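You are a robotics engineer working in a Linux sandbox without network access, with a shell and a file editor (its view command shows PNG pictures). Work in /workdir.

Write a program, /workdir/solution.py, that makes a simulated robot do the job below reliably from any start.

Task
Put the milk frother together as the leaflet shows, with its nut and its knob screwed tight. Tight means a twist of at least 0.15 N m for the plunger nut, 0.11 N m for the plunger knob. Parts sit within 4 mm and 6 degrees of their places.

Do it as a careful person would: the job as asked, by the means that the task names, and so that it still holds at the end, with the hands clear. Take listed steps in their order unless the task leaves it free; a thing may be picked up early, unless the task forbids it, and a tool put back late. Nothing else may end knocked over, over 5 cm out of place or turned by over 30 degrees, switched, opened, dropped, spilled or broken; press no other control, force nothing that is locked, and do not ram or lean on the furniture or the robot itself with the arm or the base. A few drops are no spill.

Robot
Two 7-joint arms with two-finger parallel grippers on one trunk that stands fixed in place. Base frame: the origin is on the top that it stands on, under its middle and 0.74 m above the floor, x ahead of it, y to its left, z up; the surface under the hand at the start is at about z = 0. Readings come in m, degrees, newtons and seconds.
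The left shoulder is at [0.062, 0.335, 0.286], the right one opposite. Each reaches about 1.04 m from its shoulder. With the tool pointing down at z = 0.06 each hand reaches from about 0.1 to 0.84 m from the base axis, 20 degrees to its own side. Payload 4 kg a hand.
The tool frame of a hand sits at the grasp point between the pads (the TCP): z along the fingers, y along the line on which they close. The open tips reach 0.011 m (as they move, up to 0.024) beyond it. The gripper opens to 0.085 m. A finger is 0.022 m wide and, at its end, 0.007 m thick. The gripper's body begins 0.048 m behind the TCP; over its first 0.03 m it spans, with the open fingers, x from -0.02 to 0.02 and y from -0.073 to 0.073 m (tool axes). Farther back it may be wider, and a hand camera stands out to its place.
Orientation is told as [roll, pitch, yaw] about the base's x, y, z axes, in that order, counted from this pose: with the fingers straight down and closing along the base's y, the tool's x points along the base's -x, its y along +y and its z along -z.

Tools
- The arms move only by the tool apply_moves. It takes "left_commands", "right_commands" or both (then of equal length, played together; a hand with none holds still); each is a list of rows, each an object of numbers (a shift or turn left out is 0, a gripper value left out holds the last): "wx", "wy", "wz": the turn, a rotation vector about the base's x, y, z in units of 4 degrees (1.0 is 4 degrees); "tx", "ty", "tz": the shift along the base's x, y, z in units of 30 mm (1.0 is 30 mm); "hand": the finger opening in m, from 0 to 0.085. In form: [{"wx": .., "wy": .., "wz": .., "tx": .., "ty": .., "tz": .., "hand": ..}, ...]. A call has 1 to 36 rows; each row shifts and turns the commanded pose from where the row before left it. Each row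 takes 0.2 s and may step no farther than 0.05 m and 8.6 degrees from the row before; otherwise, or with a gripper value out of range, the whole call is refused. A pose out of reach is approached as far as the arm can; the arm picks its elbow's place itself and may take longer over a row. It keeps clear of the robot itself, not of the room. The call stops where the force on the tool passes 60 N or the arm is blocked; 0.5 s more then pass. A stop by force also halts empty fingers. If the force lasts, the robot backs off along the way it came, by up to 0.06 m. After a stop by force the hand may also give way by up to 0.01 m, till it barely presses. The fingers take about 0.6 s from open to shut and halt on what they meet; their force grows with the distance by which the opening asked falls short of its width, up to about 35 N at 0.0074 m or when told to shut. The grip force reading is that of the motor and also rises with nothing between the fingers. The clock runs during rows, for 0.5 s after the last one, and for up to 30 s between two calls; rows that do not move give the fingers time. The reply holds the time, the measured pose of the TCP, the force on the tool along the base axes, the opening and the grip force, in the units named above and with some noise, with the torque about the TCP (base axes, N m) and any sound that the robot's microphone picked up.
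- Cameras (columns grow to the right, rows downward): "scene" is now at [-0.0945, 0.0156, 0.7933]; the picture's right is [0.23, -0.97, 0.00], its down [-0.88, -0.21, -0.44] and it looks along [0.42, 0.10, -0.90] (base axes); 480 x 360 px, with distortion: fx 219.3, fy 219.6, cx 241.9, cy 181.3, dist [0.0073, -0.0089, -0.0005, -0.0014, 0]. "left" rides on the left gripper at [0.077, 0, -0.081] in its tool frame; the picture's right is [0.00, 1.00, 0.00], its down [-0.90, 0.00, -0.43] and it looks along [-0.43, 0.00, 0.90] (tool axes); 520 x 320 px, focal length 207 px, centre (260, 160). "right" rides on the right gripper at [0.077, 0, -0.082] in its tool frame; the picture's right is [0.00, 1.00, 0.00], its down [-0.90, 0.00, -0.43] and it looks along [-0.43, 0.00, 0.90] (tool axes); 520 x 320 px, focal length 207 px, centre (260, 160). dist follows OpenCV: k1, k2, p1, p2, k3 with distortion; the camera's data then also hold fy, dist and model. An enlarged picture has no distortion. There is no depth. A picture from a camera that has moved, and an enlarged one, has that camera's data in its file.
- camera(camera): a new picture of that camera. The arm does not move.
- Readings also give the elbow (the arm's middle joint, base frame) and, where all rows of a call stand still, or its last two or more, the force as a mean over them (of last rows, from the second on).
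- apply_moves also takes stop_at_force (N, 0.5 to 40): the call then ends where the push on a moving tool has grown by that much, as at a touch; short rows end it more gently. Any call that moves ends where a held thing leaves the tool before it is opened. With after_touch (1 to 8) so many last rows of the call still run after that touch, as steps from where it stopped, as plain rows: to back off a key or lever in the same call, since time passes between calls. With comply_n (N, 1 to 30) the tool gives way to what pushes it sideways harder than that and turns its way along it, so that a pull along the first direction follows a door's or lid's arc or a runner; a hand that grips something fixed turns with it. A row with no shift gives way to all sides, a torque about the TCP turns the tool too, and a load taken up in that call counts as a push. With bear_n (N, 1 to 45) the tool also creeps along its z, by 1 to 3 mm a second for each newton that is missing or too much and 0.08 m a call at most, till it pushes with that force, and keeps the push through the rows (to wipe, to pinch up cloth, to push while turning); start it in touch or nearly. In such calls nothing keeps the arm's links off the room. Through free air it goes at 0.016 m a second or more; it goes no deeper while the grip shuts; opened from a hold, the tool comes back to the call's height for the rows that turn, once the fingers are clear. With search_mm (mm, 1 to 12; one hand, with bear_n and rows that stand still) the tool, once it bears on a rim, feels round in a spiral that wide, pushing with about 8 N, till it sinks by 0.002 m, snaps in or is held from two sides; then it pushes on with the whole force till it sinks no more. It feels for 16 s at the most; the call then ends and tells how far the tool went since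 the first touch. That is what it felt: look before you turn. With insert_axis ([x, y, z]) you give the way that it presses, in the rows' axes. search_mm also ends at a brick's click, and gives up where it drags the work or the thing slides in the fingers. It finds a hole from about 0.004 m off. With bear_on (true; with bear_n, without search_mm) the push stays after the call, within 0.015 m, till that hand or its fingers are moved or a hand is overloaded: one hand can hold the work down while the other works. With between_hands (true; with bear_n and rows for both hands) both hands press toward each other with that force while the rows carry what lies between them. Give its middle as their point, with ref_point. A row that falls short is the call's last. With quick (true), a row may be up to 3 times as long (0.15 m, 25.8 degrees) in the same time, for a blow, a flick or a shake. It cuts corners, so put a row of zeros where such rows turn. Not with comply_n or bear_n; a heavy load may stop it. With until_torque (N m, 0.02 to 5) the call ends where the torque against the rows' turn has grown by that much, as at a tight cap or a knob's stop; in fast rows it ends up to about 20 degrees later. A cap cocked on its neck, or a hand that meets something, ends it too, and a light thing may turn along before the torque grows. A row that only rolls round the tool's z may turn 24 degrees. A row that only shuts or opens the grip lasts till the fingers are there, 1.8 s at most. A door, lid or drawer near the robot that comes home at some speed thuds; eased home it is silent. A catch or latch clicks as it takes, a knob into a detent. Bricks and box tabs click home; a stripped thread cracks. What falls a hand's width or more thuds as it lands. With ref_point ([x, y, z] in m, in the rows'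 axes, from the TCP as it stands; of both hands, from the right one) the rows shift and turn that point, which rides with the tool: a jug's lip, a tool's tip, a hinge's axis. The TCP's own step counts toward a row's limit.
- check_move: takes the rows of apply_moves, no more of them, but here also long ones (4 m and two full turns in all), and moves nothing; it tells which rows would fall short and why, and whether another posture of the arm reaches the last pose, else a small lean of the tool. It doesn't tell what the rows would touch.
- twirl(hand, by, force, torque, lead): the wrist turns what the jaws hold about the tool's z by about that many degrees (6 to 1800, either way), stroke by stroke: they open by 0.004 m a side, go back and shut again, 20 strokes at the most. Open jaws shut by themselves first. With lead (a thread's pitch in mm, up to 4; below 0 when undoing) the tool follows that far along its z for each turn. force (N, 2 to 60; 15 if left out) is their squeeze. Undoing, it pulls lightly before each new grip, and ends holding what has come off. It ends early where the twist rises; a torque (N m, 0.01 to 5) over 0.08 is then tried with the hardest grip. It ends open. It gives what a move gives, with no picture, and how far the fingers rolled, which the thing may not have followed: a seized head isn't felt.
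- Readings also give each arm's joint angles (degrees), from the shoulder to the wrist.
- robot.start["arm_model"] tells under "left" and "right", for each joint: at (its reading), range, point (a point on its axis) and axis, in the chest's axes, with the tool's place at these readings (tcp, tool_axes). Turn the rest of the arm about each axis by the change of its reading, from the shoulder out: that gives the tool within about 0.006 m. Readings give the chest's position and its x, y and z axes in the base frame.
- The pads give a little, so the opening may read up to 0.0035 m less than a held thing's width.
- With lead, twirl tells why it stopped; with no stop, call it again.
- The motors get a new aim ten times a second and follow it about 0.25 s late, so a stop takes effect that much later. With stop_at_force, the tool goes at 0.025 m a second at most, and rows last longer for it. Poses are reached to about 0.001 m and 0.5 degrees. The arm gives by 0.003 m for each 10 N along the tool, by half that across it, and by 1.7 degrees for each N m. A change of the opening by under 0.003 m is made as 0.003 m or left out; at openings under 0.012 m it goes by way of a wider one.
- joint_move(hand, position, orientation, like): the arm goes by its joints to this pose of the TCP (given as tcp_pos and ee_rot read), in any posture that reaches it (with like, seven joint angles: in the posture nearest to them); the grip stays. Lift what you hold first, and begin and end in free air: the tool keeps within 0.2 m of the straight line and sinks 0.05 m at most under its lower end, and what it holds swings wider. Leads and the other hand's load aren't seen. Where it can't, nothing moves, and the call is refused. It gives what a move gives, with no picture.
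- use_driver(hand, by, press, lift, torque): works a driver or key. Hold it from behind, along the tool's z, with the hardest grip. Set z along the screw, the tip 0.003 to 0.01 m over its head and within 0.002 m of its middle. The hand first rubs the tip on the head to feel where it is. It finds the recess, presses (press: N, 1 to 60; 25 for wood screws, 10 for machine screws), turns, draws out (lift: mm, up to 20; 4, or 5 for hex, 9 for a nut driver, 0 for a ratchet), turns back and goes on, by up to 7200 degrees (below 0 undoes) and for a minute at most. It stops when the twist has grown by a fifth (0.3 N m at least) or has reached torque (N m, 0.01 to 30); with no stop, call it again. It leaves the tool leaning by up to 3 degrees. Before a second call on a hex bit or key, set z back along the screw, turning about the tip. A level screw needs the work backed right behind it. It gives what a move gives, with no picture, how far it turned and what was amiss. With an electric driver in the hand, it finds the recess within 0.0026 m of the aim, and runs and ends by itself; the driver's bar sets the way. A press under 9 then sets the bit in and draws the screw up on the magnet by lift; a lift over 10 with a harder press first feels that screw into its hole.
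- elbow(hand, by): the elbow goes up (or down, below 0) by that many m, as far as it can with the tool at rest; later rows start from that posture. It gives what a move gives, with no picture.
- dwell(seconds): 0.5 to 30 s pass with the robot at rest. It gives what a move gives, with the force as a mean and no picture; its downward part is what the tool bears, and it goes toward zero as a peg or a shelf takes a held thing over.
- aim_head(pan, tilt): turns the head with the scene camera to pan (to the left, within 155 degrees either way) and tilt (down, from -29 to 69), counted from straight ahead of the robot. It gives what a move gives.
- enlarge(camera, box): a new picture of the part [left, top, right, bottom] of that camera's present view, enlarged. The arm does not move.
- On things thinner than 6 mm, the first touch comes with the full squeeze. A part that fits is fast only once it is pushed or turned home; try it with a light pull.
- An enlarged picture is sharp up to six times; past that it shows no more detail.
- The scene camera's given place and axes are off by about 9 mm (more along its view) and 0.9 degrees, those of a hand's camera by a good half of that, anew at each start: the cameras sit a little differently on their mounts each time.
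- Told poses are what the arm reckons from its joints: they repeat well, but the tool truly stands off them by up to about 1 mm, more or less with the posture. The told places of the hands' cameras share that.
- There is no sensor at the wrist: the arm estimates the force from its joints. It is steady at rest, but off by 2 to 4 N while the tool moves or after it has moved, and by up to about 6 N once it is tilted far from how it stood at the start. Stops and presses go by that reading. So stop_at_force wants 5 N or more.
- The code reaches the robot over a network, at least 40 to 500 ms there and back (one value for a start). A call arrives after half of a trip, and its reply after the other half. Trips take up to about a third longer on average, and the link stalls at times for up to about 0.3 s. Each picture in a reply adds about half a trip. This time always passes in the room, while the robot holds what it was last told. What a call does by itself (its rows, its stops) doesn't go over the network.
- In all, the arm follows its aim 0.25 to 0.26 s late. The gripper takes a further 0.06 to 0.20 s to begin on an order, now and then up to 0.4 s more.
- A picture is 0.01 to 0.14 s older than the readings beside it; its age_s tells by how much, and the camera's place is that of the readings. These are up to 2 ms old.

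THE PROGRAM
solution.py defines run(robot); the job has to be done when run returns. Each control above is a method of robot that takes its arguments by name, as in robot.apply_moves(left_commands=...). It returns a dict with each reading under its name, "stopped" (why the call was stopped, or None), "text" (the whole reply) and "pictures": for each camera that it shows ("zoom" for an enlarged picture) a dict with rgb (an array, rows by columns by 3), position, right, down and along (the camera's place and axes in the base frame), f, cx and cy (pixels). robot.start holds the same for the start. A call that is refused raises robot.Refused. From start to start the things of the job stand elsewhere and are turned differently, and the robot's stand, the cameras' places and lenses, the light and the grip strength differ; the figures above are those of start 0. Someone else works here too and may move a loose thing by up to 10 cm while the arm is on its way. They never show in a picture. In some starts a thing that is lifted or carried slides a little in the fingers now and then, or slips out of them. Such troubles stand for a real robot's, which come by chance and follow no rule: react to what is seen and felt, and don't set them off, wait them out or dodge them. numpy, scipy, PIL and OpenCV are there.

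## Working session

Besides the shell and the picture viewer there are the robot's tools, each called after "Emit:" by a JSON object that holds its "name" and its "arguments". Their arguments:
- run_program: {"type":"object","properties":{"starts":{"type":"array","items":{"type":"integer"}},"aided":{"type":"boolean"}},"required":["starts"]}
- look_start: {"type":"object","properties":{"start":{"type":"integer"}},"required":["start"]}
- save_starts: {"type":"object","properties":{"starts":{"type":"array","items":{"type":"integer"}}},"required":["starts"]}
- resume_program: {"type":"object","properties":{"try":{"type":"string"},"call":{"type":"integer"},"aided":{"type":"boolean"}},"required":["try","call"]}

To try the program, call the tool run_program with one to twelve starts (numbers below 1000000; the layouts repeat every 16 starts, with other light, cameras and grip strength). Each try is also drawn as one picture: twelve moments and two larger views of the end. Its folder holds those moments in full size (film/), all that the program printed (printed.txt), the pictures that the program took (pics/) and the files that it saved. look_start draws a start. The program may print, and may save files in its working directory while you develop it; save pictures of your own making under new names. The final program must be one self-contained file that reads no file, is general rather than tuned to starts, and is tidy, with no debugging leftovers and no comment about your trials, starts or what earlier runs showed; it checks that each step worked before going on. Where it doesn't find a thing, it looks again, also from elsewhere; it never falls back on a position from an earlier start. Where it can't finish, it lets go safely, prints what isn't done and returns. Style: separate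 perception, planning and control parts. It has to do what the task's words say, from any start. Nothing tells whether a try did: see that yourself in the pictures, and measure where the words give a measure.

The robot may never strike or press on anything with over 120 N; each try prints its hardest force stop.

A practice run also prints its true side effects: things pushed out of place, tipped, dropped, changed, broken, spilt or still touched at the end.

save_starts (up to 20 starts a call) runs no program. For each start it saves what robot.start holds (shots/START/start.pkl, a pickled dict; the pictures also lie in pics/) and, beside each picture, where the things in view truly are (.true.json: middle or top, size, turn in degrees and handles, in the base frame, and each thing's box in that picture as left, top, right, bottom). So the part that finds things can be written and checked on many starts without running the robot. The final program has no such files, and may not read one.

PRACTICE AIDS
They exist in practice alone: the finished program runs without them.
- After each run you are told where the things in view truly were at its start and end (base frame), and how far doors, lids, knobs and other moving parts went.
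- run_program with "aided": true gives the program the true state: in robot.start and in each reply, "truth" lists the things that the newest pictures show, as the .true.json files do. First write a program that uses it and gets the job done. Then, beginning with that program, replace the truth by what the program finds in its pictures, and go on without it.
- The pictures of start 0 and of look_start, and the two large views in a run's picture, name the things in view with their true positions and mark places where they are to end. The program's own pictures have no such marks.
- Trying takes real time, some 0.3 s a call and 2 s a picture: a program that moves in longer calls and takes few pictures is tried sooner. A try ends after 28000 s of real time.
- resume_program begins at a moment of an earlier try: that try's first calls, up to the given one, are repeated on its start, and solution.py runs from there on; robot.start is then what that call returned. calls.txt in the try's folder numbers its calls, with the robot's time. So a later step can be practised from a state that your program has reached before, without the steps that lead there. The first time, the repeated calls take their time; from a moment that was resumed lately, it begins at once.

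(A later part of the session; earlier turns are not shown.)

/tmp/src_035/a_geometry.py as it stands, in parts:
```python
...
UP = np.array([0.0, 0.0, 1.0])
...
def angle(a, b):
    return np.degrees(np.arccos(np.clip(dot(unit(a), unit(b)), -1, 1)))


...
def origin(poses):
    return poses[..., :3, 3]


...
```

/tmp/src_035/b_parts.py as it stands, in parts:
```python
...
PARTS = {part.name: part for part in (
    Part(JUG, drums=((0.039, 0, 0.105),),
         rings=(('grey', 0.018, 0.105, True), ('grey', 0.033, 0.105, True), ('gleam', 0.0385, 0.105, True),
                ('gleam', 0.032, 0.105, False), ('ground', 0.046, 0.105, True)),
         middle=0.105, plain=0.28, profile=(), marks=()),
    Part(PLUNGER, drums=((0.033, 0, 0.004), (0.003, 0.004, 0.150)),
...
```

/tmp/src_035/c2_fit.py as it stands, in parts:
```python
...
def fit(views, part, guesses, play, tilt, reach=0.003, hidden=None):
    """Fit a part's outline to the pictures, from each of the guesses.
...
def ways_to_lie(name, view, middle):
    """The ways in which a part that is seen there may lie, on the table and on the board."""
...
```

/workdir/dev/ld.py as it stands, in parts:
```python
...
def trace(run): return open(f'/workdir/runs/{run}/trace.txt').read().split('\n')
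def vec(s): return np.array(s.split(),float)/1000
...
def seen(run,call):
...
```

View /workdir/dev/m.png

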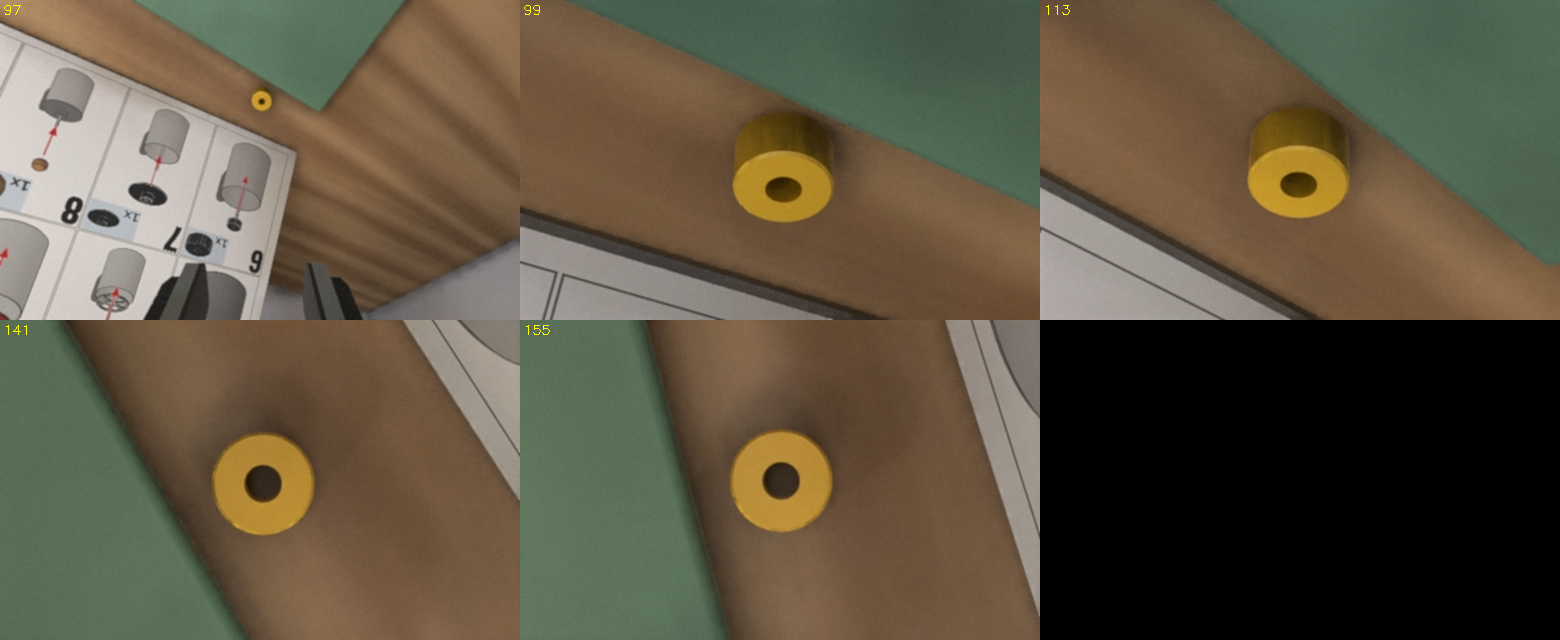

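```bash
cd /workdir && cat src/c2_fit.py src/b_parts.py; cat src/f_lookout.py
```

```text
def outline(part, places, eye):
    """Points on a part's edges as seen from the eye, the way across each edge, and which are in sight."""
    eyes = carry(np.linalg.inv(places), [eye])
    corners = np.array(part.profile).reshape(-1, 2)
    sides = unit(np.diff(corners, axis=0)[:, ::-1] * [1, -1])
    faces = np.r_[[(0, -1)], sides, [(0, 1)]]
    circles = [(*corner, below, above) for corner, below, above in zip(corners, faces, faces[1:])]
    circles += [(radius, height, np.array([0, way]), np.array([1, way])) for radius, height, way in part.marks]
    points, tangents, seen = [], [], []
    for index, (radius, height, below, above) in enumerate(circles):
        out = heading(np.linspace(0, 360, 24 if radius < 0.006 else 48, endpoint=False))
        ring = radius * out + height * UP
        first, second = (dot(unit(eyes - ring), face[0] * out + face[1] * UP) for face in (below, above))
        if index >= len(corners):
            visible = first > 0.2
        else:
            convex = below[0] * above[1] - below[1] * above[0] > 0
            crease = (np.minimum(first, second) > 0.15) & (dot(below, above) < 0.72)
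            visible = crease | (convex & (first * second < 0))
        points.append(np.broadcast_to(ring, visible.shape + (3,)))
        tangents.append(np.broadcast_to(np.cross(UP, out), visible.shape + (3,)))
        seen.append(visible)

    # Each side also shows two straight edges, where the line of sight grazes it.
    bearing = np.degrees(np.arctan2(eyes[..., 1], eyes[..., 0]))
    for low, high, side in zip(corners, corners[1:], sides):
        count = int(min(10, 12 * length(high - low) / corners[:, 0].max()))
        if side[0] < 0.3 or count == 0:
            continue
        cosine = (dot(low, side) - side[1] * eyes[..., 2]) / (side[0] * length(eyes[..., :2]) + 1e-9)
        out = heading(bearing + np.repeat([-1, 1], count) * np.degrees(np.arccos(np.clip(cosine, -1, 1))))
        radius, height = np.tile(np.linspace(low, high, count + 2)[1:-1], (2, 1)).T
        points.append(radius[:, None] * out + height[:, None] * UP)
        tangents.append((high - low)[0] * out + (high - low)[1] * UP)
        seen.append(np.broadcast_to((np.abs(cosine) < 1) & (np.abs(unit(eyes)[..., 2]) < 0.97), out.shape[:-1]))
    points = carry(places, np.concatenate(points, -2))
    tangents = np.concatenate(tangents, -2) @ np.swapaxes(places[..., :3, :3], -1, -2)
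    return points, unit(np.cross(tangents, points - eye)), np.concatenate(seen, -1)


def edges(view, points, normals, reach):
    """How far along its normal the edge near each point lies, and how clear it is (0 to 1)."""
    pixel = np.median(length(points - view.eye)) / view.focal
    step = max(reach / 8, 0.7 * pixel)
    count = int(np.ceil(reach / step)) + 2
    offsets = np.arange(-count, count + 1) * step
    lines = view.sample(view.blurred(0.7 * step / pixel),
                        points[..., None, :] + offsets[:, None] * normals[..., None, :], cv2.BORDER_REPLICATE)
    slopes = length(lines[..., 2:, :] - lines[..., :-2, :]) / (lines.mean((-1, -2))[..., None] + 20)
    tops = (slopes[..., 1:-1] >= slopes[..., 2:]) & (slopes[..., 1:-1] >= slopes[..., :-2])
    clearness = tops * slopes[..., 1:-1] / (slopes[..., 1:-1] + 0.1)
    best = np.argmax(clearness * (1 - 0.4 * (offsets[2:-2] / offsets[-3]) ** 2), -1)[..., None]
    before, peak, after = (np.take_along_axis(slopes, best + shift, -1)[..., 0] for shift in range(3))
    fraction = np.clip((after - before) / (2 * (2 * peak - before - after) + 1e-9), -0.5, 0.5)
    return offsets[2:-2][best[..., 0]] + step * fraction, np.take_along_axis(clearness, best, -1)[..., 0], pixel


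def robust_solution(rows, misses, weights, scale, prior, wanted):
    """Least squares that heeds misses far beyond the scale little, drawn toward `wanted` by the prior."""
    change = np.zeros(wanted.shape)
    for widen in (4, 2, 1, 1):
        left = misses - (rows @ change[..., None])[..., 0]
        heeded = np.swapaxes(rows * (weights / (1 + (left / (widen * scale)) ** 2) ** 2)[..., None], -1, -2)
        heeded /= 10 * scale ** 2
        change = np.linalg.solve(heeded @ rows + prior,
                                 heeded @ misses[..., None] + prior @ wanted[..., None])[..., 0]
    return change


def fit(views, part, guesses, play, tilt, reach=0.003, hidden=None):
    """Fit a part's outline to the pictures, from each of the guesses.

    The columns of `play` tell how far its middle may well be off in three ways, `tilt` how far its axis may.
    Returns the places and, for each, how much of the outline the pictures bear out (0 to 1).
    """
    prior = np.linalg.inv(block_diag(play @ play.T, np.radians(tilt) ** 2 * np.eye(3)))
    places = guesses
    for reach in reach * np.array([1, 1, 0.6, 0.4, 0.25, 0.15, 0.1, 0.1]):
        middles = carry(places, [part.middle * UP])
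        rows, misses, weights, seens, nearness = [], [], [], [], []
        for view in views:
            points, normals, seen = outline(part, places, view.eye)
            seen = seen & view.shows(points) & (True if hidden is None else ~hidden(points))
            miss, clearness, pixel = edges(view, points, normals, reach)
            rows.append(np.concatenate([normals, np.cross(points - middles, normals)], -1))
            misses.append(miss), seens.append(seen), weights.append(seen * clearness)
            nearness.append(np.exp(-(miss / max(0.00025, pixel)) ** 2 / 2))
        rows = np.concatenate(rows, -2)
        misses, weights, seens, nearness = (np.concatenate(a, -1) for a in (misses, weights, seens, nearness))
        back = np.concatenate([(carry(guesses, [part.middle * UP]) - middles)[..., 0, :],
                               np.radians(turn_between(places, guesses))], -1)
        change = robust_solution(rows, misses, weights, max(reach / 4, 0.0002), prior, back)
        places = shifted(turned(places, np.degrees(change[..., 3:]), middles[..., 0, :]), change[..., :3])
    return places, np.sum(weights * nearness, -1) / np.maximum(seens.sum(-1), 30)


def lowest(part, axis):
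    """The height of a part's lowest point over its origin, with its axis as given."""
    radius, height = np.array(part.profile + ((part.drums[0][0], 0),) * (part.radius > 0.02)).T
    return np.min(axis[..., 2:] * height - length(axis * FLAT)[..., None] * radius, -1)


def ways_to_lie(name, view, middle):
    """The ways in which a part that is seen there may lie, on the table and on the board."""
    part = PARTS[name]
    turns = np.array([0 * UP] + [tilt * heading(bearing) for tilt in part.tilts for bearing in range(0, 360, 30)])
    frames = np.repeat(rotation(turns), 2, 0)
    axis = frames[..., 2]
    heights = np.tile([0, BOARD_TOP], len(turns)) - lowest(part, axis) + part.middle * axis[:, 2]
    return pose(view.slide(middle, heights) - part.middle * axis, frames)


# The parts. Each has its own frame: the origin in the middle of its underside, z along its bore.

JUG, PLUNGER, COARSE, SPACER = 'jug', 'plunger', 'coarse sieve', 'spacer'
FINE, NUT, LID, KNOB = 'fine sieve', 'nut', 'lid', 'knob'
LOADED = 'plunger with its sieves'


@dataclass(frozen=True)
class Part:
    name: str
    drums: tuple            # cylinders that hold it: radius, bottom, top
    rings: tuple            # what tells it from afar: kind of surface, radius, height, whether it is there
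    middle: float           # the height at which those rings place it
    plain: float            # the score from which those rings leave no doubt
    profile: tuple          # its outline from the bottom up: radius, height
    marks: tuple            # circles on its faces: radius, height, which way the face looks
    grip: float = 0.0       # height of the middle of the stretch that the pads take
    reach: float = 0.0      # how far the fingertips may go below that
    width: float = 0.0      # its width there
    disc: float = 0.0       # top of the disc that the fingertips stay above
    lean: float = 4.0       # how far the hand may lean from its axis to fit it, or to right it
    tilts: tuple = ()       # at which it may come to rest, other than upright
    drops: tuple = (0, 10, 20, 30)      # tilts at which it may be put down
    slant: float = 66.0     # how far from the vertical the hand may be to put it down
    fallen: dict = None     # what differs for taking it when it has fallen over
    reversible: bool = False

    @property
    def radius(self):
        return max(drum[0] for drum in self.drums)

    @property
    def colour(self):
        return self.rings[0][0]

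    def as_it_lies(self, place):
        return replace(self, **self.fallen) if self.fallen and angle(place[:3, 2], UP) > 45 else self


def sieve(name, colour):
    """One that lies on its hub is taken across its rim, turned on edge and let fall the right way up."""
    return Part(name, drums=((0.034, 0, 0.004), (0.010, 0.004, 0.011)),
                rings=((colour, 0.031, 0.004, True), (colour, 0.006, 0.010, True), (colour, 0.042, 0, False)),
                middle=0.004, plain=0.55,
                profile=((0.0338, 0), (0.0338, 0.0034), (0.0098, 0.0034), (0.0098, 0.0107)),
                marks=((0.0288, 0.0034, 1), (0.0032, 0.011, 1), (0.0288, 0, -1), (0.0098, 0, -1), (0.0032, 0, -1)),
                grip=0.0075, reach=0.0025, width=0.020, disc=0.004, lean=37, tilts=(14, 166, 180),
                fallen=dict(grip=0.002, width=0.0676, disc=0, lean=127, drops=(55, 60, 65, 70, 180)))


def collar(name, colour, radius, height, chamfer, reach):
    return Part(name, drums=((radius, 0, height),),
                rings=((colour, 0.6 * radius, height / 2, True), ('ground', radius + 0.009, height / 2, True)),
                middle=height / 2, plain=0.75,
                profile=((radius - chamfer, 0), (radius, chamfer), (radius, height - chamfer),
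                         (radius - chamfer, height)),
                marks=((0.0033, 0, -1), (0.0033, height, 1)),
                grip=height / 2, reach=reach, width=2 * radius, lean=37, tilts=(20, 40, 65, 90), reversible=True)


PARTS = {part.name: part for part in (
    Part(JUG, drums=((0.039, 0, 0.105),),
         rings=(('grey', 0.018, 0.105, True), ('grey', 0.033, 0.105, True), ('gleam', 0.0385, 0.105, True),
                ('gleam', 0.032, 0.105, False), ('ground', 0.046, 0.105, True)),
         middle=0.105, plain=0.28, profile=(), marks=()),
    Part(PLUNGER, drums=((0.033, 0, 0.004), (0.003, 0.004, 0.150)),
         rings=(('grey', 0.031, 0.004, True), ('gleam', 0.031, 0.004, True), ('grey', 0.004, 0.004, True),
                ('ground', 0.022, 0.004, True), ('ground', 0.039, 0.004, True)),
         middle=0.004, plain=0.35, profile=((0.0327, 0), (0.0327, 0.003)), marks=((0.02885, 0.003, 1),),
         grip=0.136, reach=0.014, width=0.006, lean=25,
         fallen=dict(grip=0.09, reach=0.006, lean=95, slant=106, drops=(0, 10, 20, 101))),
    Part(LOADED, drums=((0.034, 0, 0.030), (0.013, 0.030, 0.057), (0.003, 0.057, 0.150)),
         rings=(('blue', 0.031, 0.029, True), ('blue', 0.042, 0.029, False), ('blue', 0.006, 0.029, False)),
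         middle=0.029, plain=0.55, profile=((0.0338, 0.026), (0.0338, 0.0294)), marks=((0.0288, 0.0294, 1),),
         grip=0.136, reach=0.014, width=0.006, lean=12),
    sieve(COARSE, 'red'),
    collar(SPACER, 'yellow', 0.009, 0.011, chamfer=0.0006, reach=0.0035),
    sieve(FINE, 'blue'),
    collar(NUT, 'black', 0.0128, 0.014, chamfer=0.001, reach=0.0045),
    Part(LID, drums=((0.036, 0, 0.008), (0.041, 0.008, 0.011), (0.012, 0.011, 0.027)),
         rings=(('black', 0.012, 0.011, True), ('black', 0.024, 0.011, True), ('black', 0.034, 0.011, True),
                ('gleam', 0.042, 0.011, False), ('ground', 0.048, 0.011, True)),
         middle=0.011, plain=0.65, profile=((0.041, 0.008), (0.041, 0.0108), (0.0117, 0.0145), (0.0117, 0.0265)),
         marks=((0.0038, 0.027, 1),), grip=0.021, reach=0.0055, width=0.024, disc=0.0145, lean=37, tilts=(14,)),
    Part(KNOB, drums=((0.015, 0, 0.026),), rings=(('wood', 0.004, 0.011, True), ('wood', 0.010, 0.011, True)),
         middle=0.012, plain=0.48,
         profile=((0.009, 0), (0.0135, 0.0048), (0.015, 0.012), (0.0135, 0.020), (0.0085, 0.0248), (0.0005, 0.026)),
         marks=((0.0033, 0, -1),), grip=0.012, reach=0.008, width=0.030, tilts=(47, 78, 101, 136, 172),
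         drops=(0, 10, 20, 30, 60, 90)))}
ROD_END = replace(PARTS[PLUNGER], middle=0.150, profile=((0.003, 0.138), (0.003, 0.148), (0.002, 0.150)), marks=())
TOPPLED = replace(PARTS[PLUNGER], middle=0.075, profile=PARTS[PLUNGER].profile + ((0.003, 0.003), (0.003, 0.150)))
JUG_TOP = replace(PARTS[JUG], rings=tuple(('ground', radius, 0.105, radius > 0.04) for radius in (0.02, 0.034, 0.047)))
ROD_LENGTH = 0.150
SEATS = {COARSE: 0.004, SPACER: 0.015, FINE: 0.026, NUT: 0.037, LID: 0.093, KNOB: 0.139}     # up the plunger
NUT_THREAD = 0.006          # how far above its seat the nut meets its thread
MESH_PITCH = 0.0019         # of the fine sieve
BOARD_TOP = 0.010
JUG_FLOOR = 0.004
RIM_HEIGHT = 0.105
LID_RISE = 0.0025           # of the lid's edge over the rim
HANDLE = (0.056, 0.022, 0.015, 0.100)       # distance from the jug's axis, radius, bottom, top

# ======================================================================================
# Looking: the cameras keep the scene up to date
# ======================================================================================

# The share of an outline that a picture has to bear out: of a bare circle, a part in the open, a part on the rod.
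CLEAR, SURE, FAINT = 0.5, 0.4, 0.22


class Lookout:
    def __init__(self, rig):
        self.rig, self.scene = rig, rig.scene
        self.leads = {name: [] for name in PARTS if name != LOADED}     # of loose parts: (score, middle)
        self.misses = []        # (name, place) where a close look found nothing
        self.lost = set()       # the parts that have left the hand unseen
        self.sides = []         # the arms whose cameras are calibrated

    def middle(self, name):
        return carry(self.scene.things[name], [PARTS[name].middle * UP])[0]

    def know(self, name, place):
        self.scene.things[name] = place
        self.leads[name] = [(1.0, self.middle(name))]

    def forget(self, name):
        """A part no longer lies where it did."""
        self.leads.pop(name, None)
        self.scene.things.pop(name, None)
        if name == LOADED:
            self.scene.things.pop(PLUNGER, None)

    def doubt(self, name):
        """A part is not where it was thought to be."""
        middle = self.middle(name)
        self.misses.append((name, middle))
        self.leads[name] = [lead for lead in self.leads[name] if length(lead[1] - middle) > 0.02]
        del self.scene.things[name]
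        self.follow_leads(name)

    def follow_leads(self, name):
        """Take a part to be where it was seen best."""
        if not self.leads[name]:
            self.scene.things.pop(name, None)
            return
        middle = max(self.leads[name], key=lambda lead: lead[0])[1]
        if name not in self.scene.things or length((middle - self.middle(name)) * FLAT) > 0.012:
            self.scene.things[name] = upright(middle * FLAT + self.scene.ground(middle) * UP)

    def in_sight(self, view, name, middle):
        """Whether neither the robot nor another thing stands between the camera and a part at that place."""
        line = np.c_[middle + np.linspace(0, 0.8, 50)[:, None] * (view.eye - middle), np.zeros(50)]
        return gap(line, self.rig.balls()) > 0 and (name == JUG or self.scene.room_to_things(line, (name,)) > 0)

    def glance(self, camera, point, span):
        """Look round a point for all the loose parts. The jug, once measured, is left to closer looks."""
        view = camera.look(point, span)
        if camera.name in self.sides:
            self.scene.board.refine(view)
        grid = table_grid(point, 0.7 * span)
        for name, leads in self.leads.items():
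            if name == JUG and len(self.sides) == len(SIDES):
                continue
            for index, (score, middle) in enumerate(leads):
                searched = np.abs(middle - point)[:2].max() < 0.7 * span - 0.05 and view.shows(middle)
                if searched and self.in_sight(view, name, middle):
                    leads[index] = (score / 2, middle)
            for score, middle in sightings(view, PARTS[name], grid):
                score *= 1 if self.in_sight(view, name, middle) else 0.4
                score *= 0.3 ** sum(length(middle - miss) < 0.02 for missed, miss in self.misses if missed == name)
                on_leaflet = name != JUG and self.scene.backdrop.depth(middle) > 0.02
                if self.scene.board.outside(middle) < 0.25 and not on_leaflet:
                    leads.append((score, middle))
            leads[:] = [lead for lead in leads if lead[0] > (0.04 if name == PLUNGER else 0.1)]
            self.follow_leads(name)
        if PLUNGER in self.leads and not self.well_seen(PLUNGER):
            self.see_toppled(view, grid)

    def scan(self):
        for point in carry(self.scene.board.place, [(along, 0, 0) for along in (0, -0.27, 0.27)]):
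            self.glance(self.rig.head, point, 0.45)

    def survey(self):
        """Find the board and the parts with the head's camera, turning the head where need be."""
        for pan in (None, 20, -20, 60, -60):
            if pan is not None:
                self.rig.link.call('aim_head', pan=pan, tilt=60)
            view = self.rig.head.look()
            try:
                board = Board(view)
            except Trouble:
                continue
            feet = [(*arm.chain.foot, 0.13) for arm in self.rig.arms.values()]
            self.scene.lay_out(board, Backdrop(view, board), np.r_[feet, self.rig.balls()])
            self.scan()
            return
        raise Trouble('the board is not in view')

    def visit(self, point, height=0.33):
        """Look at a place with whichever hand gets there best."""
        plan = self.rig.planner.look(self.sides or SIDES, point, height)
        if plan is None or not self.rig.make_room(plan):
            return None
        arm = self.rig.start(plan, 'look round')
        self.glance(arm.camera, point, 0.35)
        return arm

    def well_seen(self, name):
        return any(score > PARTS[name].plain for score, _ in self.leads[name])

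    def check_lead(self, name):
        """Go and look at the place where a part is thought to be."""
        arm = self.visit(self.middle(name) * FLAT)
        if name in self.scene.things and not self.well_seen(name):
            if arm is None or name == JUG:
                self.doubt(name)
            else:
                self.inspect(arm, name)

    def whereabouts(self, name):
        """Where a loose part is; while that is in doubt, the head and then the hands search the table."""
        if not self.well_seen(name):
            self.scan()
        places = [(0, 0), (0.25, 0), (-0.25, 0), (0, -0.2), (0.3, -0.2), (-0.3, -0.2), (0.42, 0.1), (-0.42, 0.1)]
        for point in carry(self.scene.board.place, np.c_[places, np.zeros(len(places))]):
            if name in self.scene.things and not self.well_seen(name):
                self.check_lead(name)
            if self.well_seen(name):
                return self.scene.things[name]
            self.visit(point)
        self.misses = [miss for miss in self.misses if miss[0] != name]
        if name in self.lost:
            self.lose(name)
        raise Trouble(f'the {name} is nowhere to be seen')

    def peer(self):
        """Look down into the jug with an empty hand; return its arm."""
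        for _ in range(3):
            arm = self.rig.begin(self.rig.planner.peer(self.sides), 'look into the jug')
            if self.see_jug(arm):
                return arm
        raise Trouble('the jug does not stay in its place')

    def lose(self, name):
        """A part has left the hand. Unless it is in its place in the jug, it has to be searched for."""
        self.forget(name)
        self.lost.add(name)
        self.leads[name] = []
        with suppress(Trouble):
            if self.in_place(self.peer(), name):
                del self.leads[name]

    def inspect(self, arm, name):
        """Look closely at a loose part; tell whether it is there."""
        part, middle = PARTS[name], self.middle(name)
        if name != PLUNGER or not self.toppled():
            view = arm.camera.look(middle, 2 * part.radius + 0.04)
            seen = [view.slide(seen, middle[2]) for _, seen in sightings(view, part, table_grid(middle, 0.04))]
            for guess in seen[:2] + [middle]:
                place, score = lying_place(view, name, guess, self.scene.things[name])
                if score > SURE:
                    self.know(name, place)
                    return True
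        if name == PLUNGER and self.see_toppled(arm.camera.look(middle, 0.34), table_grid(middle, 0.2)):
            return True
        self.doubt(name)
        return False

    def toppled(self):
        return PLUNGER in self.scene.things and self.scene.things[PLUNGER][2, 2] < 0

    def see_toppled(self, view, grid):
        """Tell whether the plunger is seen lying on its side, about as it was seen before or else anywhere."""
        known = ways_near(self.scene.things[PLUNGER]) if self.toppled() else []
        for guesses, enough in ((known, SURE), (ways_to_topple(view, grid), (SURE + FAINT) / 2)):
            if len(guesses):
                places, scores = fit([view], TOPPLED, guesses, np.diag([0.003, 0.003, 0.001]), 1.5, 0.004)
                if scores.max() > enough:
                    self.know(PLUNGER, places[np.argmax(scores)])
                    return True
        return False

    def jug_in(self, view, near, reach):
        """The foot of the jug, if that is seen within reach of a place, and whether the lid is on it."""
        rims = [view.slide(seen, self.scene.ground(seen) + RIM_HEIGHT)
                for _, seen in sightings(view, JUG_TOP, table_grid(near, reach))[:3]]
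        for rim in [near + RIM_HEIGHT * UP] + rims:
            rim, radius, share = rim_circle(view, rim)
            if share > CLEAR:
                lidded = radius > (PARTS[JUG].radius + PARTS[LID].radius) / 2
                return view.slide(rim, rim[2] + LID_RISE * lidded) * FLAT + (rim[2] - RIM_HEIGHT) * UP, lidded
        return None, False

    def calibrate(self, side):
        """Find the errors of a hand's camera, from pictures of the jug's rim."""
        for _ in range(4):
            before = origin(self.whereabouts(JUG))
            plan = self.rig.planner.calibration(side)
            arm = self.rig.begin(plan, 'look at the jug')
            arm.grip(0.085)
            self.glance(arm.camera, before + 0.05 * UP, 0.3)
            shift = origin(self.whereabouts(JUG)) - before
            if length(shift) > 0.035 or length(origin(arm.pose) - origin(plan.stations[0])) > 0.01:
                continue
            rim, views, middles = before + shift + RIM_HEIGHT * UP, [], []
            for station in plan.stations:
                arm.go(shifted(station, shift))
                views.append(arm.camera.look(rim, 0.16))
                seen = sightings(views[-1], JUG_TOP, table_grid(rim, 0.05))
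                middles.append(rim_circle(views[-1], views[-1].slide(seen[0][1], rim[2]) if seen else rim)[0])
            errors, rim, share = camera_errors(views, middles)
            if share > CLEAR:
                arm.camera.errors = errors
                for view in views:
                    view.camera = corrected(view.told, errors, view.tcp)
                foot = rim - RIM_HEIGHT * UP
                self.know(JUG, pose(foot, rotation(handle_bearing(views, foot) * UP)))
                self.scene.board.refine(arm.camera.look())
                self.sides.append(side)
                return
        raise Trouble(f'the {side} camera did not get a good view of the jug')

    def see_jug(self, arm):
        """Look at the jug from close above; tell whether it stands near where it was thought to."""
        jug = self.scene.things[JUG]
        for span in (0.17, 0.4):
            view = arm.camera.look(origin(jug) + RIM_HEIGHT * UP, span)
            foot, _ = self.jug_in(view, origin(jug), span / 2)
            if foot is not None:
                moved = length(foot - origin(jug)) > 0.01
                frame = rotation(handle_bearing([view], foot) * UP) if moved else jug[:3, :3]
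                self.know(JUG, pose(foot, frame))
                if PLUNGER not in self.leads and PLUNGER in self.scene.things:
                    self.scene.things[PLUNGER] = shifted(self.scene.things[PLUNGER], foot - origin(jug))
                return not moved
        raise Trouble('the jug is not in view')

    def see_rod(self, arm, foot):
        """The foot of the plunger, told by its tip, when it stands near that place."""
        view = arm.camera.look(foot + ROD_LENGTH * UP, 0.03)
        foot, score = standing_place([view], ROD_END, foot, 0.005, 0)
        if score < SURE:
            raise Trouble('the tip of the rod is not in view')
        return foot

    def see_rod_in_jug(self, arm):
        foot = self.see_rod(arm, origin(self.scene.things[JUG]) + JUG_FLOOR * UP)
        self.scene.things[PLUNGER] = upright(foot)
        return foot

    def in_place(self, arm, name):
        """Whether a part is where it belongs in the jug, for a hand that looks straight down into that."""
        if name == KNOB:
            return self.see_knob(arm) is not None
        try:
            foot = self.see_rod_in_jug(arm)
        except Trouble:
            return False
        if name in (PLUNGER, LOADED):
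            return True
        seat = foot + SEATS[name] * UP
        view = arm.camera.look(seat, 0.11)
        if name == LID:
            return self.jug_in(view, origin(self.scene.things[JUG]), 0.02)[1]
        heights = [0] if name == NUT else np.arange(0, 0.07, 0.01)
        return any(colour_round_rod(view, seat + height * UP) == PARTS[name].colour for height in heights)

    def see_from_side(self, arm, name, near, across, along):
        """Where a part on the rod is, for a hand that looks from the side."""
        part = PARTS[name]
        view = arm.camera.look(near + part.middle * UP, 2 * part.radius + 0.01)
        seen, score = standing_place([view], part, near, across, along, behind_fingers(arm.pose, arm.opening, view.eye))
        if score < FAINT:
            raise Trouble(f'the {name} is not in view on the rod')
        return seen

    def nut_gap(self, arm, sieve):
        nut = self.see_from_side(arm, NUT, sieve + (SEATS[NUT] - SEATS[FINE] + NUT_THREAD / 2) * UP, 0.002, 0.004)
        return nut[2] - sieve[2] - (SEATS[NUT] - SEATS[FINE])

    def see_mesh(self, arm, foot):
        """How the fine sieve is turned on the plunger that stands there."""
        middle = foot + (SEATS[FINE] + PARTS[FINE].disc / 2) * UP
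        return mesh_bearing(arm.camera.look(middle, 0.075), middle)

    def see_knob(self, arm):
        """Where the knob is on the rod, or None."""
        near = origin(self.scene.things[PLUNGER]) + (SEATS[KNOB] + 0.003) * UP
        view = arm.camera.look(near + PARTS[KNOB].middle * UP, 0.05)
        knob, score = standing_place([view], PARTS[KNOB], near, 0.001, 0.004)
        return knob if score > SURE else None

    def see_knob_round(self, arm, near):
        """The same from two sides, while the wrist goes back round the knob."""
        views = []
        for wrist in (0, -WRIST_END):
            arm.wind_to(wrist)
            views.append(arm.camera.look(near + PARTS[KNOB].middle * UP, 0.05))
        knob, score = standing_place(views, PARTS[KNOB], near, 0.002, 0.002)
        return knob if score > SURE else None

    def see_grasp(self, arm, part, grasp):
        """The pose in the tool frame of a held part that had this one."""
        tool = arm.pose
        if arm.holds(part):
            view = arm.camera.look(carry(tool @ grasp, [part.middle * UP])[0], 2 * part.radius + 0.02)
            place, score = held_place(view, part, tool @ grasp, tool, arm.opening)
            if score > SURE:
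                return np.linalg.inv(tool) @ place
        raise Trouble(f'the {part.name} is not in the hand as it should be')
```

```bash
cd /workdir && n=$(grep -n "nothing firm" runs/036_start139/trace.txt | head -1 | cut -d: -f1); sed -n "$((n-40)),$((n+3))p" runs/036_start139/trace.txt | grep -v leads | sed -E 's/ +/ /g' | cut -c1-220
```

```text
 572 1033.7 . grip right 0.0416 -> None | at [243.2 239.8 181.8] tilt 179.7 open 0.0421 grip 0.0 F [-0.3 -0.8 0.8] Tz 0.13 q [ 92. 50. 45. 63. -34. 79. -131.]
 572 1033.7 > see_knob_round right [242.9 238.8 153.4]
 573 1037.6 . spin right 0 -> None | at [242.9 239.3 179.8] tilt 180.0 open 0.0421 grip 0.1 F [ 1. -0.2 -0.3] Tz 0.09 q [ 79. 45. 15. 63. -11. 73. -13.]
 575 1042.5 . spin right 0 -> None | at [242.7 238.7 179.3] tilt 179.8 open 0.0421 grip 0.1 F [ 1. -1.4 0.1] Tz -0.01 q [ 61. 48. -25. 62. 19. 74. 144.]
 576 1042.5 standing knob [243.6 239.2 153.2] moved [ 0.7 0.5 -0.2] score 0.69 truth centre [0.243, 0.238, 0.166] yaw 46.0
 576 1042.5 < see_knob_round -> [243.6 239.2 153.2] cpu 0.4
 579 1046.0 . go right [243.6 239.2 181.2] tilt 180.0 -> None | at [244.1 239.6 181.3] tilt 179.7 open 0.0421 grip 0.1 F [-0.4 -1.4 1.6] Tz -0.01 q [ 61. 48. -25. 61. 19. 75. 144.]
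 579 1046.0 > turn_knob right
 580 1046.9 . grip right 0 -> None | at [244.1 239.6 181.3] tilt 179.7 open 0.0296 grip 33.4 F [-0.2 -1.5 1.9] Tz -0.02 q [ 61. 48. -25. 61. 19. 75. 144.]
 582 1055.6 * truth plunger [0.244, 0.239, 0.089] 85.0 [0.066, 0.066, 0.15]
 582 1055.6 * truth coarse sieve [0.244, 0.239, 0.023] -96.0 [0.068, 0.068, 0.011]
 582 1055.6 * truth fine sieve [0.244, 0.239, 0.045] 179.0 [0.068, 0.068, 0.011]
 582 1055.6 * truth sieve spacer [0.245, 0.239, 0.034] 75.0 [0.018, 0.018, 0.011]
 582 1055.6 * truth plunger nut [0.244, 0.239, 0.058] 137.0 [0.026, 0.026, 0.014]
 582 1055.6 * truth plunger knob [0.244, 0.239, 0.166] 101.0 [0.03, 0.03, 0.026]
 582 1055.6 . spin right -0.0009 -> None | at [243.8 240. 181.1] tilt 179.6 open 0.0296 grip 32.8 F [-0.3 -0.5 5.3] Tz 0.2 q [ 92. 50. 45. 63. -33. 79. -130.]
 583 1057.2 . grip right 0.0416 -> None | at [243.8 240. 180.9] tilt 179.6 open 0.0417 grip 0.1 F [-0.2 -0.2 1. ] Tz 0.13 q [ 92. 50. 45. 63. -33. 79. -130.]
 583 1057.2 > see_knob_round right [243.6 239.2 153.2]
 584 1061.0 . spin right 0 -> None | at [244.2 239.2 179.4] tilt 179.4 open 0.0417 grip 0.0 F [ 1.2 -0.4 1.6] Tz -0.16 q [ 79. 45. 15. 63. -11. 73. -13.]
 586 1065.8 . spin right 0 -> None | at [244.5 239.5 179.6] tilt 180.0 open 0.0417 grip 0.1 F [-0.7 -0.1 -0.1] Tz -0.07 q [ 61. 48. -26. 61. 19. 75. 143.]
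 587 1065.8 standing knob [244.1 239.7 153.2] moved [ 0.6 0.4 -0. ] score 0.69 truth centre [0.244, 0.239, 0.166] yaw 101.0
 587 1065.8 < see_knob_round -> [244.1 239.7 153.2] cpu 0.4
 587 1065.8 > turn_knob_tight right [244.1 239.7 153.2]
 590 1069.1 . go right [244.1 239.7 190.7] tilt 180.0 -> None | at [244.2 239.3 190.9] tilt 179.9 open 0.0417 grip 0.1 F [ 0.2 -0.7 3.1] Tz -0.07 q [ 61. 47. -26. 60. 19. 76. 143.]
 591 1070.2 . upthrust right -> 2.9 | at [244.1 239.3 190.8] tilt 180.0 open 0.0417 grip 0.1 F [ 0.3 -0.9 2.9] Tz -0.08 q [ 61. 47. -26. 60. 19. 76. 143.]
 592 1071.8 . grip right 0 -> None | at [244.1 239.3 190.8] tilt 180.0 open 0.0285 grip 32.8 F [ 0.2 -0.6 2.9] Tz -0.06 q [ 61. 47. -26. 60. 19. 76. 143.]
 593 1072.9 . upthrust right -> 2.9 | at [244.1 239.3 190.8] tilt 180.0 open 0.0285 grip 32.9 F [ 0.3 -0.6 2.9] Tz -0.1 q [ 61. 47. -26. 60. 19. 76. 143.]
 595 1074.9 . upthrust right -> 10.2 | at [244.1 239.6 190.8] tilt 179.8 open 0.0285 grip 32.6 F [-0.2 -2.5 10.2] Tz -0.09 q [ 61. 47. -26. 60. 19. 76. 143.]
 597 1076.9 . upthrust right -> 16.4 | at [244.6 239.6 190.8] tilt 179.6 open 0.0285 grip 32.8 F [ 0. -2.8 16.4] Tz -0.11 q [ 61. 47. -26. 61. 19. 76. 143.]
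 599 1078.9 . upthrust right -> 22 | at [244.8 240.1 190.8] tilt 179.4 open 0.0285 grip 32.9 F [ 0. -4. 22.] Tz -0.12 q [ 61. 47. -26. 61. 20. 76. 143.]
 601 1080.9 . upthrust right -> 22 | at [244.8 240.9 191. ] tilt 179.4 open 0.0285 grip 33.0 F [-0.6 -5.1 22. ] Tz -0.12 q [ 61. 47. -26. 61. 20. 76. 143.]
 603 1082.9 . upthrust right -> 24.3 | at [244.6 241. 190.9] tilt 179.2 open 0.0285 grip 33.3 F [ 0.2 -4.9 24.3] Tz -0.16 q [ 61. 47. -26. 61. 20. 75. 143.]
 605 1084.9 . upthrust right -> 24.7 | at [244.7 241.2 190.9] tilt 179.2 open 0.0285 grip 33.1 F [ 0.6 -4.8 24.7] Tz -0.14 q [ 61. 47. -26. 61. 20. 75. 143.]
 607 1086.9 . upthrust right -> 22.3 | at [244.8 241.7 190.6] tilt 179.1 open 0.0285 grip 32.4 F [ 0. -5.3 22.3] Tz -0.09 q [ 61. 47. -26. 61. 20. 75. 143.]
 609 1088.8 * truth plunger [0.244, 0.239, 0.089] 85.0 [0.066, 0.066, 0.15]
 609 1088.8 * truth coarse sieve [0.244, 0.239, 0.024] -96.0 [0.068, 0.068, 0.011]
 609 1088.8 * truth fine sieve [0.244, 0.239, 0.045] 178.0 [0.068, 0.068, 0.011]
 609 1088.8 * truth sieve spacer [0.244, 0.239, 0.034] 75.0 [0.018, 0.018, 0.011]
 609 1088.8 * truth plunger nut [0.244, 0.239, 0.058] 137.0 [0.026, 0.026, 0.014]
 609 1088.8 * truth plunger knob [0.244, 0.239, 0.166] 101.0 [0.03, 0.03, 0.026]
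 609 1088.8 TROUBLE the right hand found nothing firm to press on
 609 1088.8 TROUBLE the right hand found nothing firm to press on
 609 1088.8 > let_go
 610 1089.9 . grip right 0.0405 -> None | at [244.6 239.8 190.7] tilt 179.8 open 0.0410 grip 0.1 F [-1.4 -2. -0.4] Tz 0.01 q [ 61. 48. -26. 60. 19. 77. 143.]
```

```bash
cd /workdir && cat > /tmp/t2.py <<'E'
exec(open('/workdir/dev/ld.py').read())
import os
rows=[]
for run in sorted(os.listdir('/workdir/runs')):
    if run[:3] not in('034','036'): continue
    for l in trace(run):
        m=re.search(r'^ *(\d+) .* lying (spacer|nut) \[(.*?)\] tilt (\S+) score (\S+) truth centre (\[.*?\])',l)
        if m: rows.append((run,int(m.group(1)),m.group(2),vec(m.group(3)),float(m.group(4)),float(m.group(5)),np.array(eval(m.group(6)))))
print(len(rows))
for run,call,name,p,tilt,score,tr in rows:
    if tilt<1: continue
    v=seen(run,call); part=PARTS[name]
    g=ways_to_lie(name,v,tr)
    pl,sc=fit([v],part,g,np.diag([.003,.003,.002]),12)
    lv,ls=fit([v],part,g[:2],np.diag([.003,.003,.001]),.3)
    b=np.argmax(sc); t=angle(pl[:,:3,2],UP); t=np.minimum(t,180-t)
    print(run,call,name,'was',tilt,score,'truth z',tr[2],'| free',t[b].round(1),sc[b].round(2),'best<3',(sc*(t<3)).max().round(2),'| level',ls.round(2),(origin(lv)[:,2]*1e3).round(1))
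E
python3 /tmp/t2.py
```

```text
66
034_start75 169 nut was 33.8 0.61 truth z 0.013 | free 33.8 0.6 best<3 0.31 | level [0.3  0.32] [-0.1 10. ]
036_start121 158 nut was 89.7 0.51 truth z 0.013 | free 89.7 0.5 best<3 0.29 | level [0.23 0.29] [0.1 9.9]
036_start121 164 nut was 89.9 0.65 truth z 0.013 | free 89.8 0.64 best<3 0.0 | level [0.31 0.28] [-0.1  9.9]
036_start128 99 spacer was 89.5 0.6 truth z 0.008 | free 89.6 0.59 best<3 0.26 | level [0.25 0.26] [-0.1  9.9]
036_start128 105 spacer was 90.0 0.49 truth z 0.008 | free 90.0 0.49 best<3 0.0 | level [0.23 0.24] [-0.3  9.9]
036_start128 181 nut was 35.1 0.61 truth z 0.013 | free 35.0 0.6 best<3 0.3 | level [0.28 0.29] [ 0. 10.]
036_start135 206 nut was 1.7 0.62 truth z 0.017 | free 2.0 0.61 best<3 0.61 | level [0.31 0.54] [ 0.1 10.5]
036_start137 159 nut was 48.5 0.41 truth z 0.013 | free 89.6 0.6 best<3 0.38 | level [0.31 0.38] [ 0. 10.]
036_start139 155 spacer was 7.6 0.5 truth z 0.006 | free 2.0 0.49 best<3 0.49 | level [0.48 0.41] [0.1 9.9]
036_start139 162 spacer was 13.9 0.51 truth z 0.006 | free 13.2 0.51 best<3 0.49 | level [0.51 0.42] [ 0.1 10. ]
036_start139 236 nut was 34.2 0.59 truth z 0.013 | free 34.1 0.58 best<3 0.0 | level [0.27 0.34] [0.  9.9]
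```

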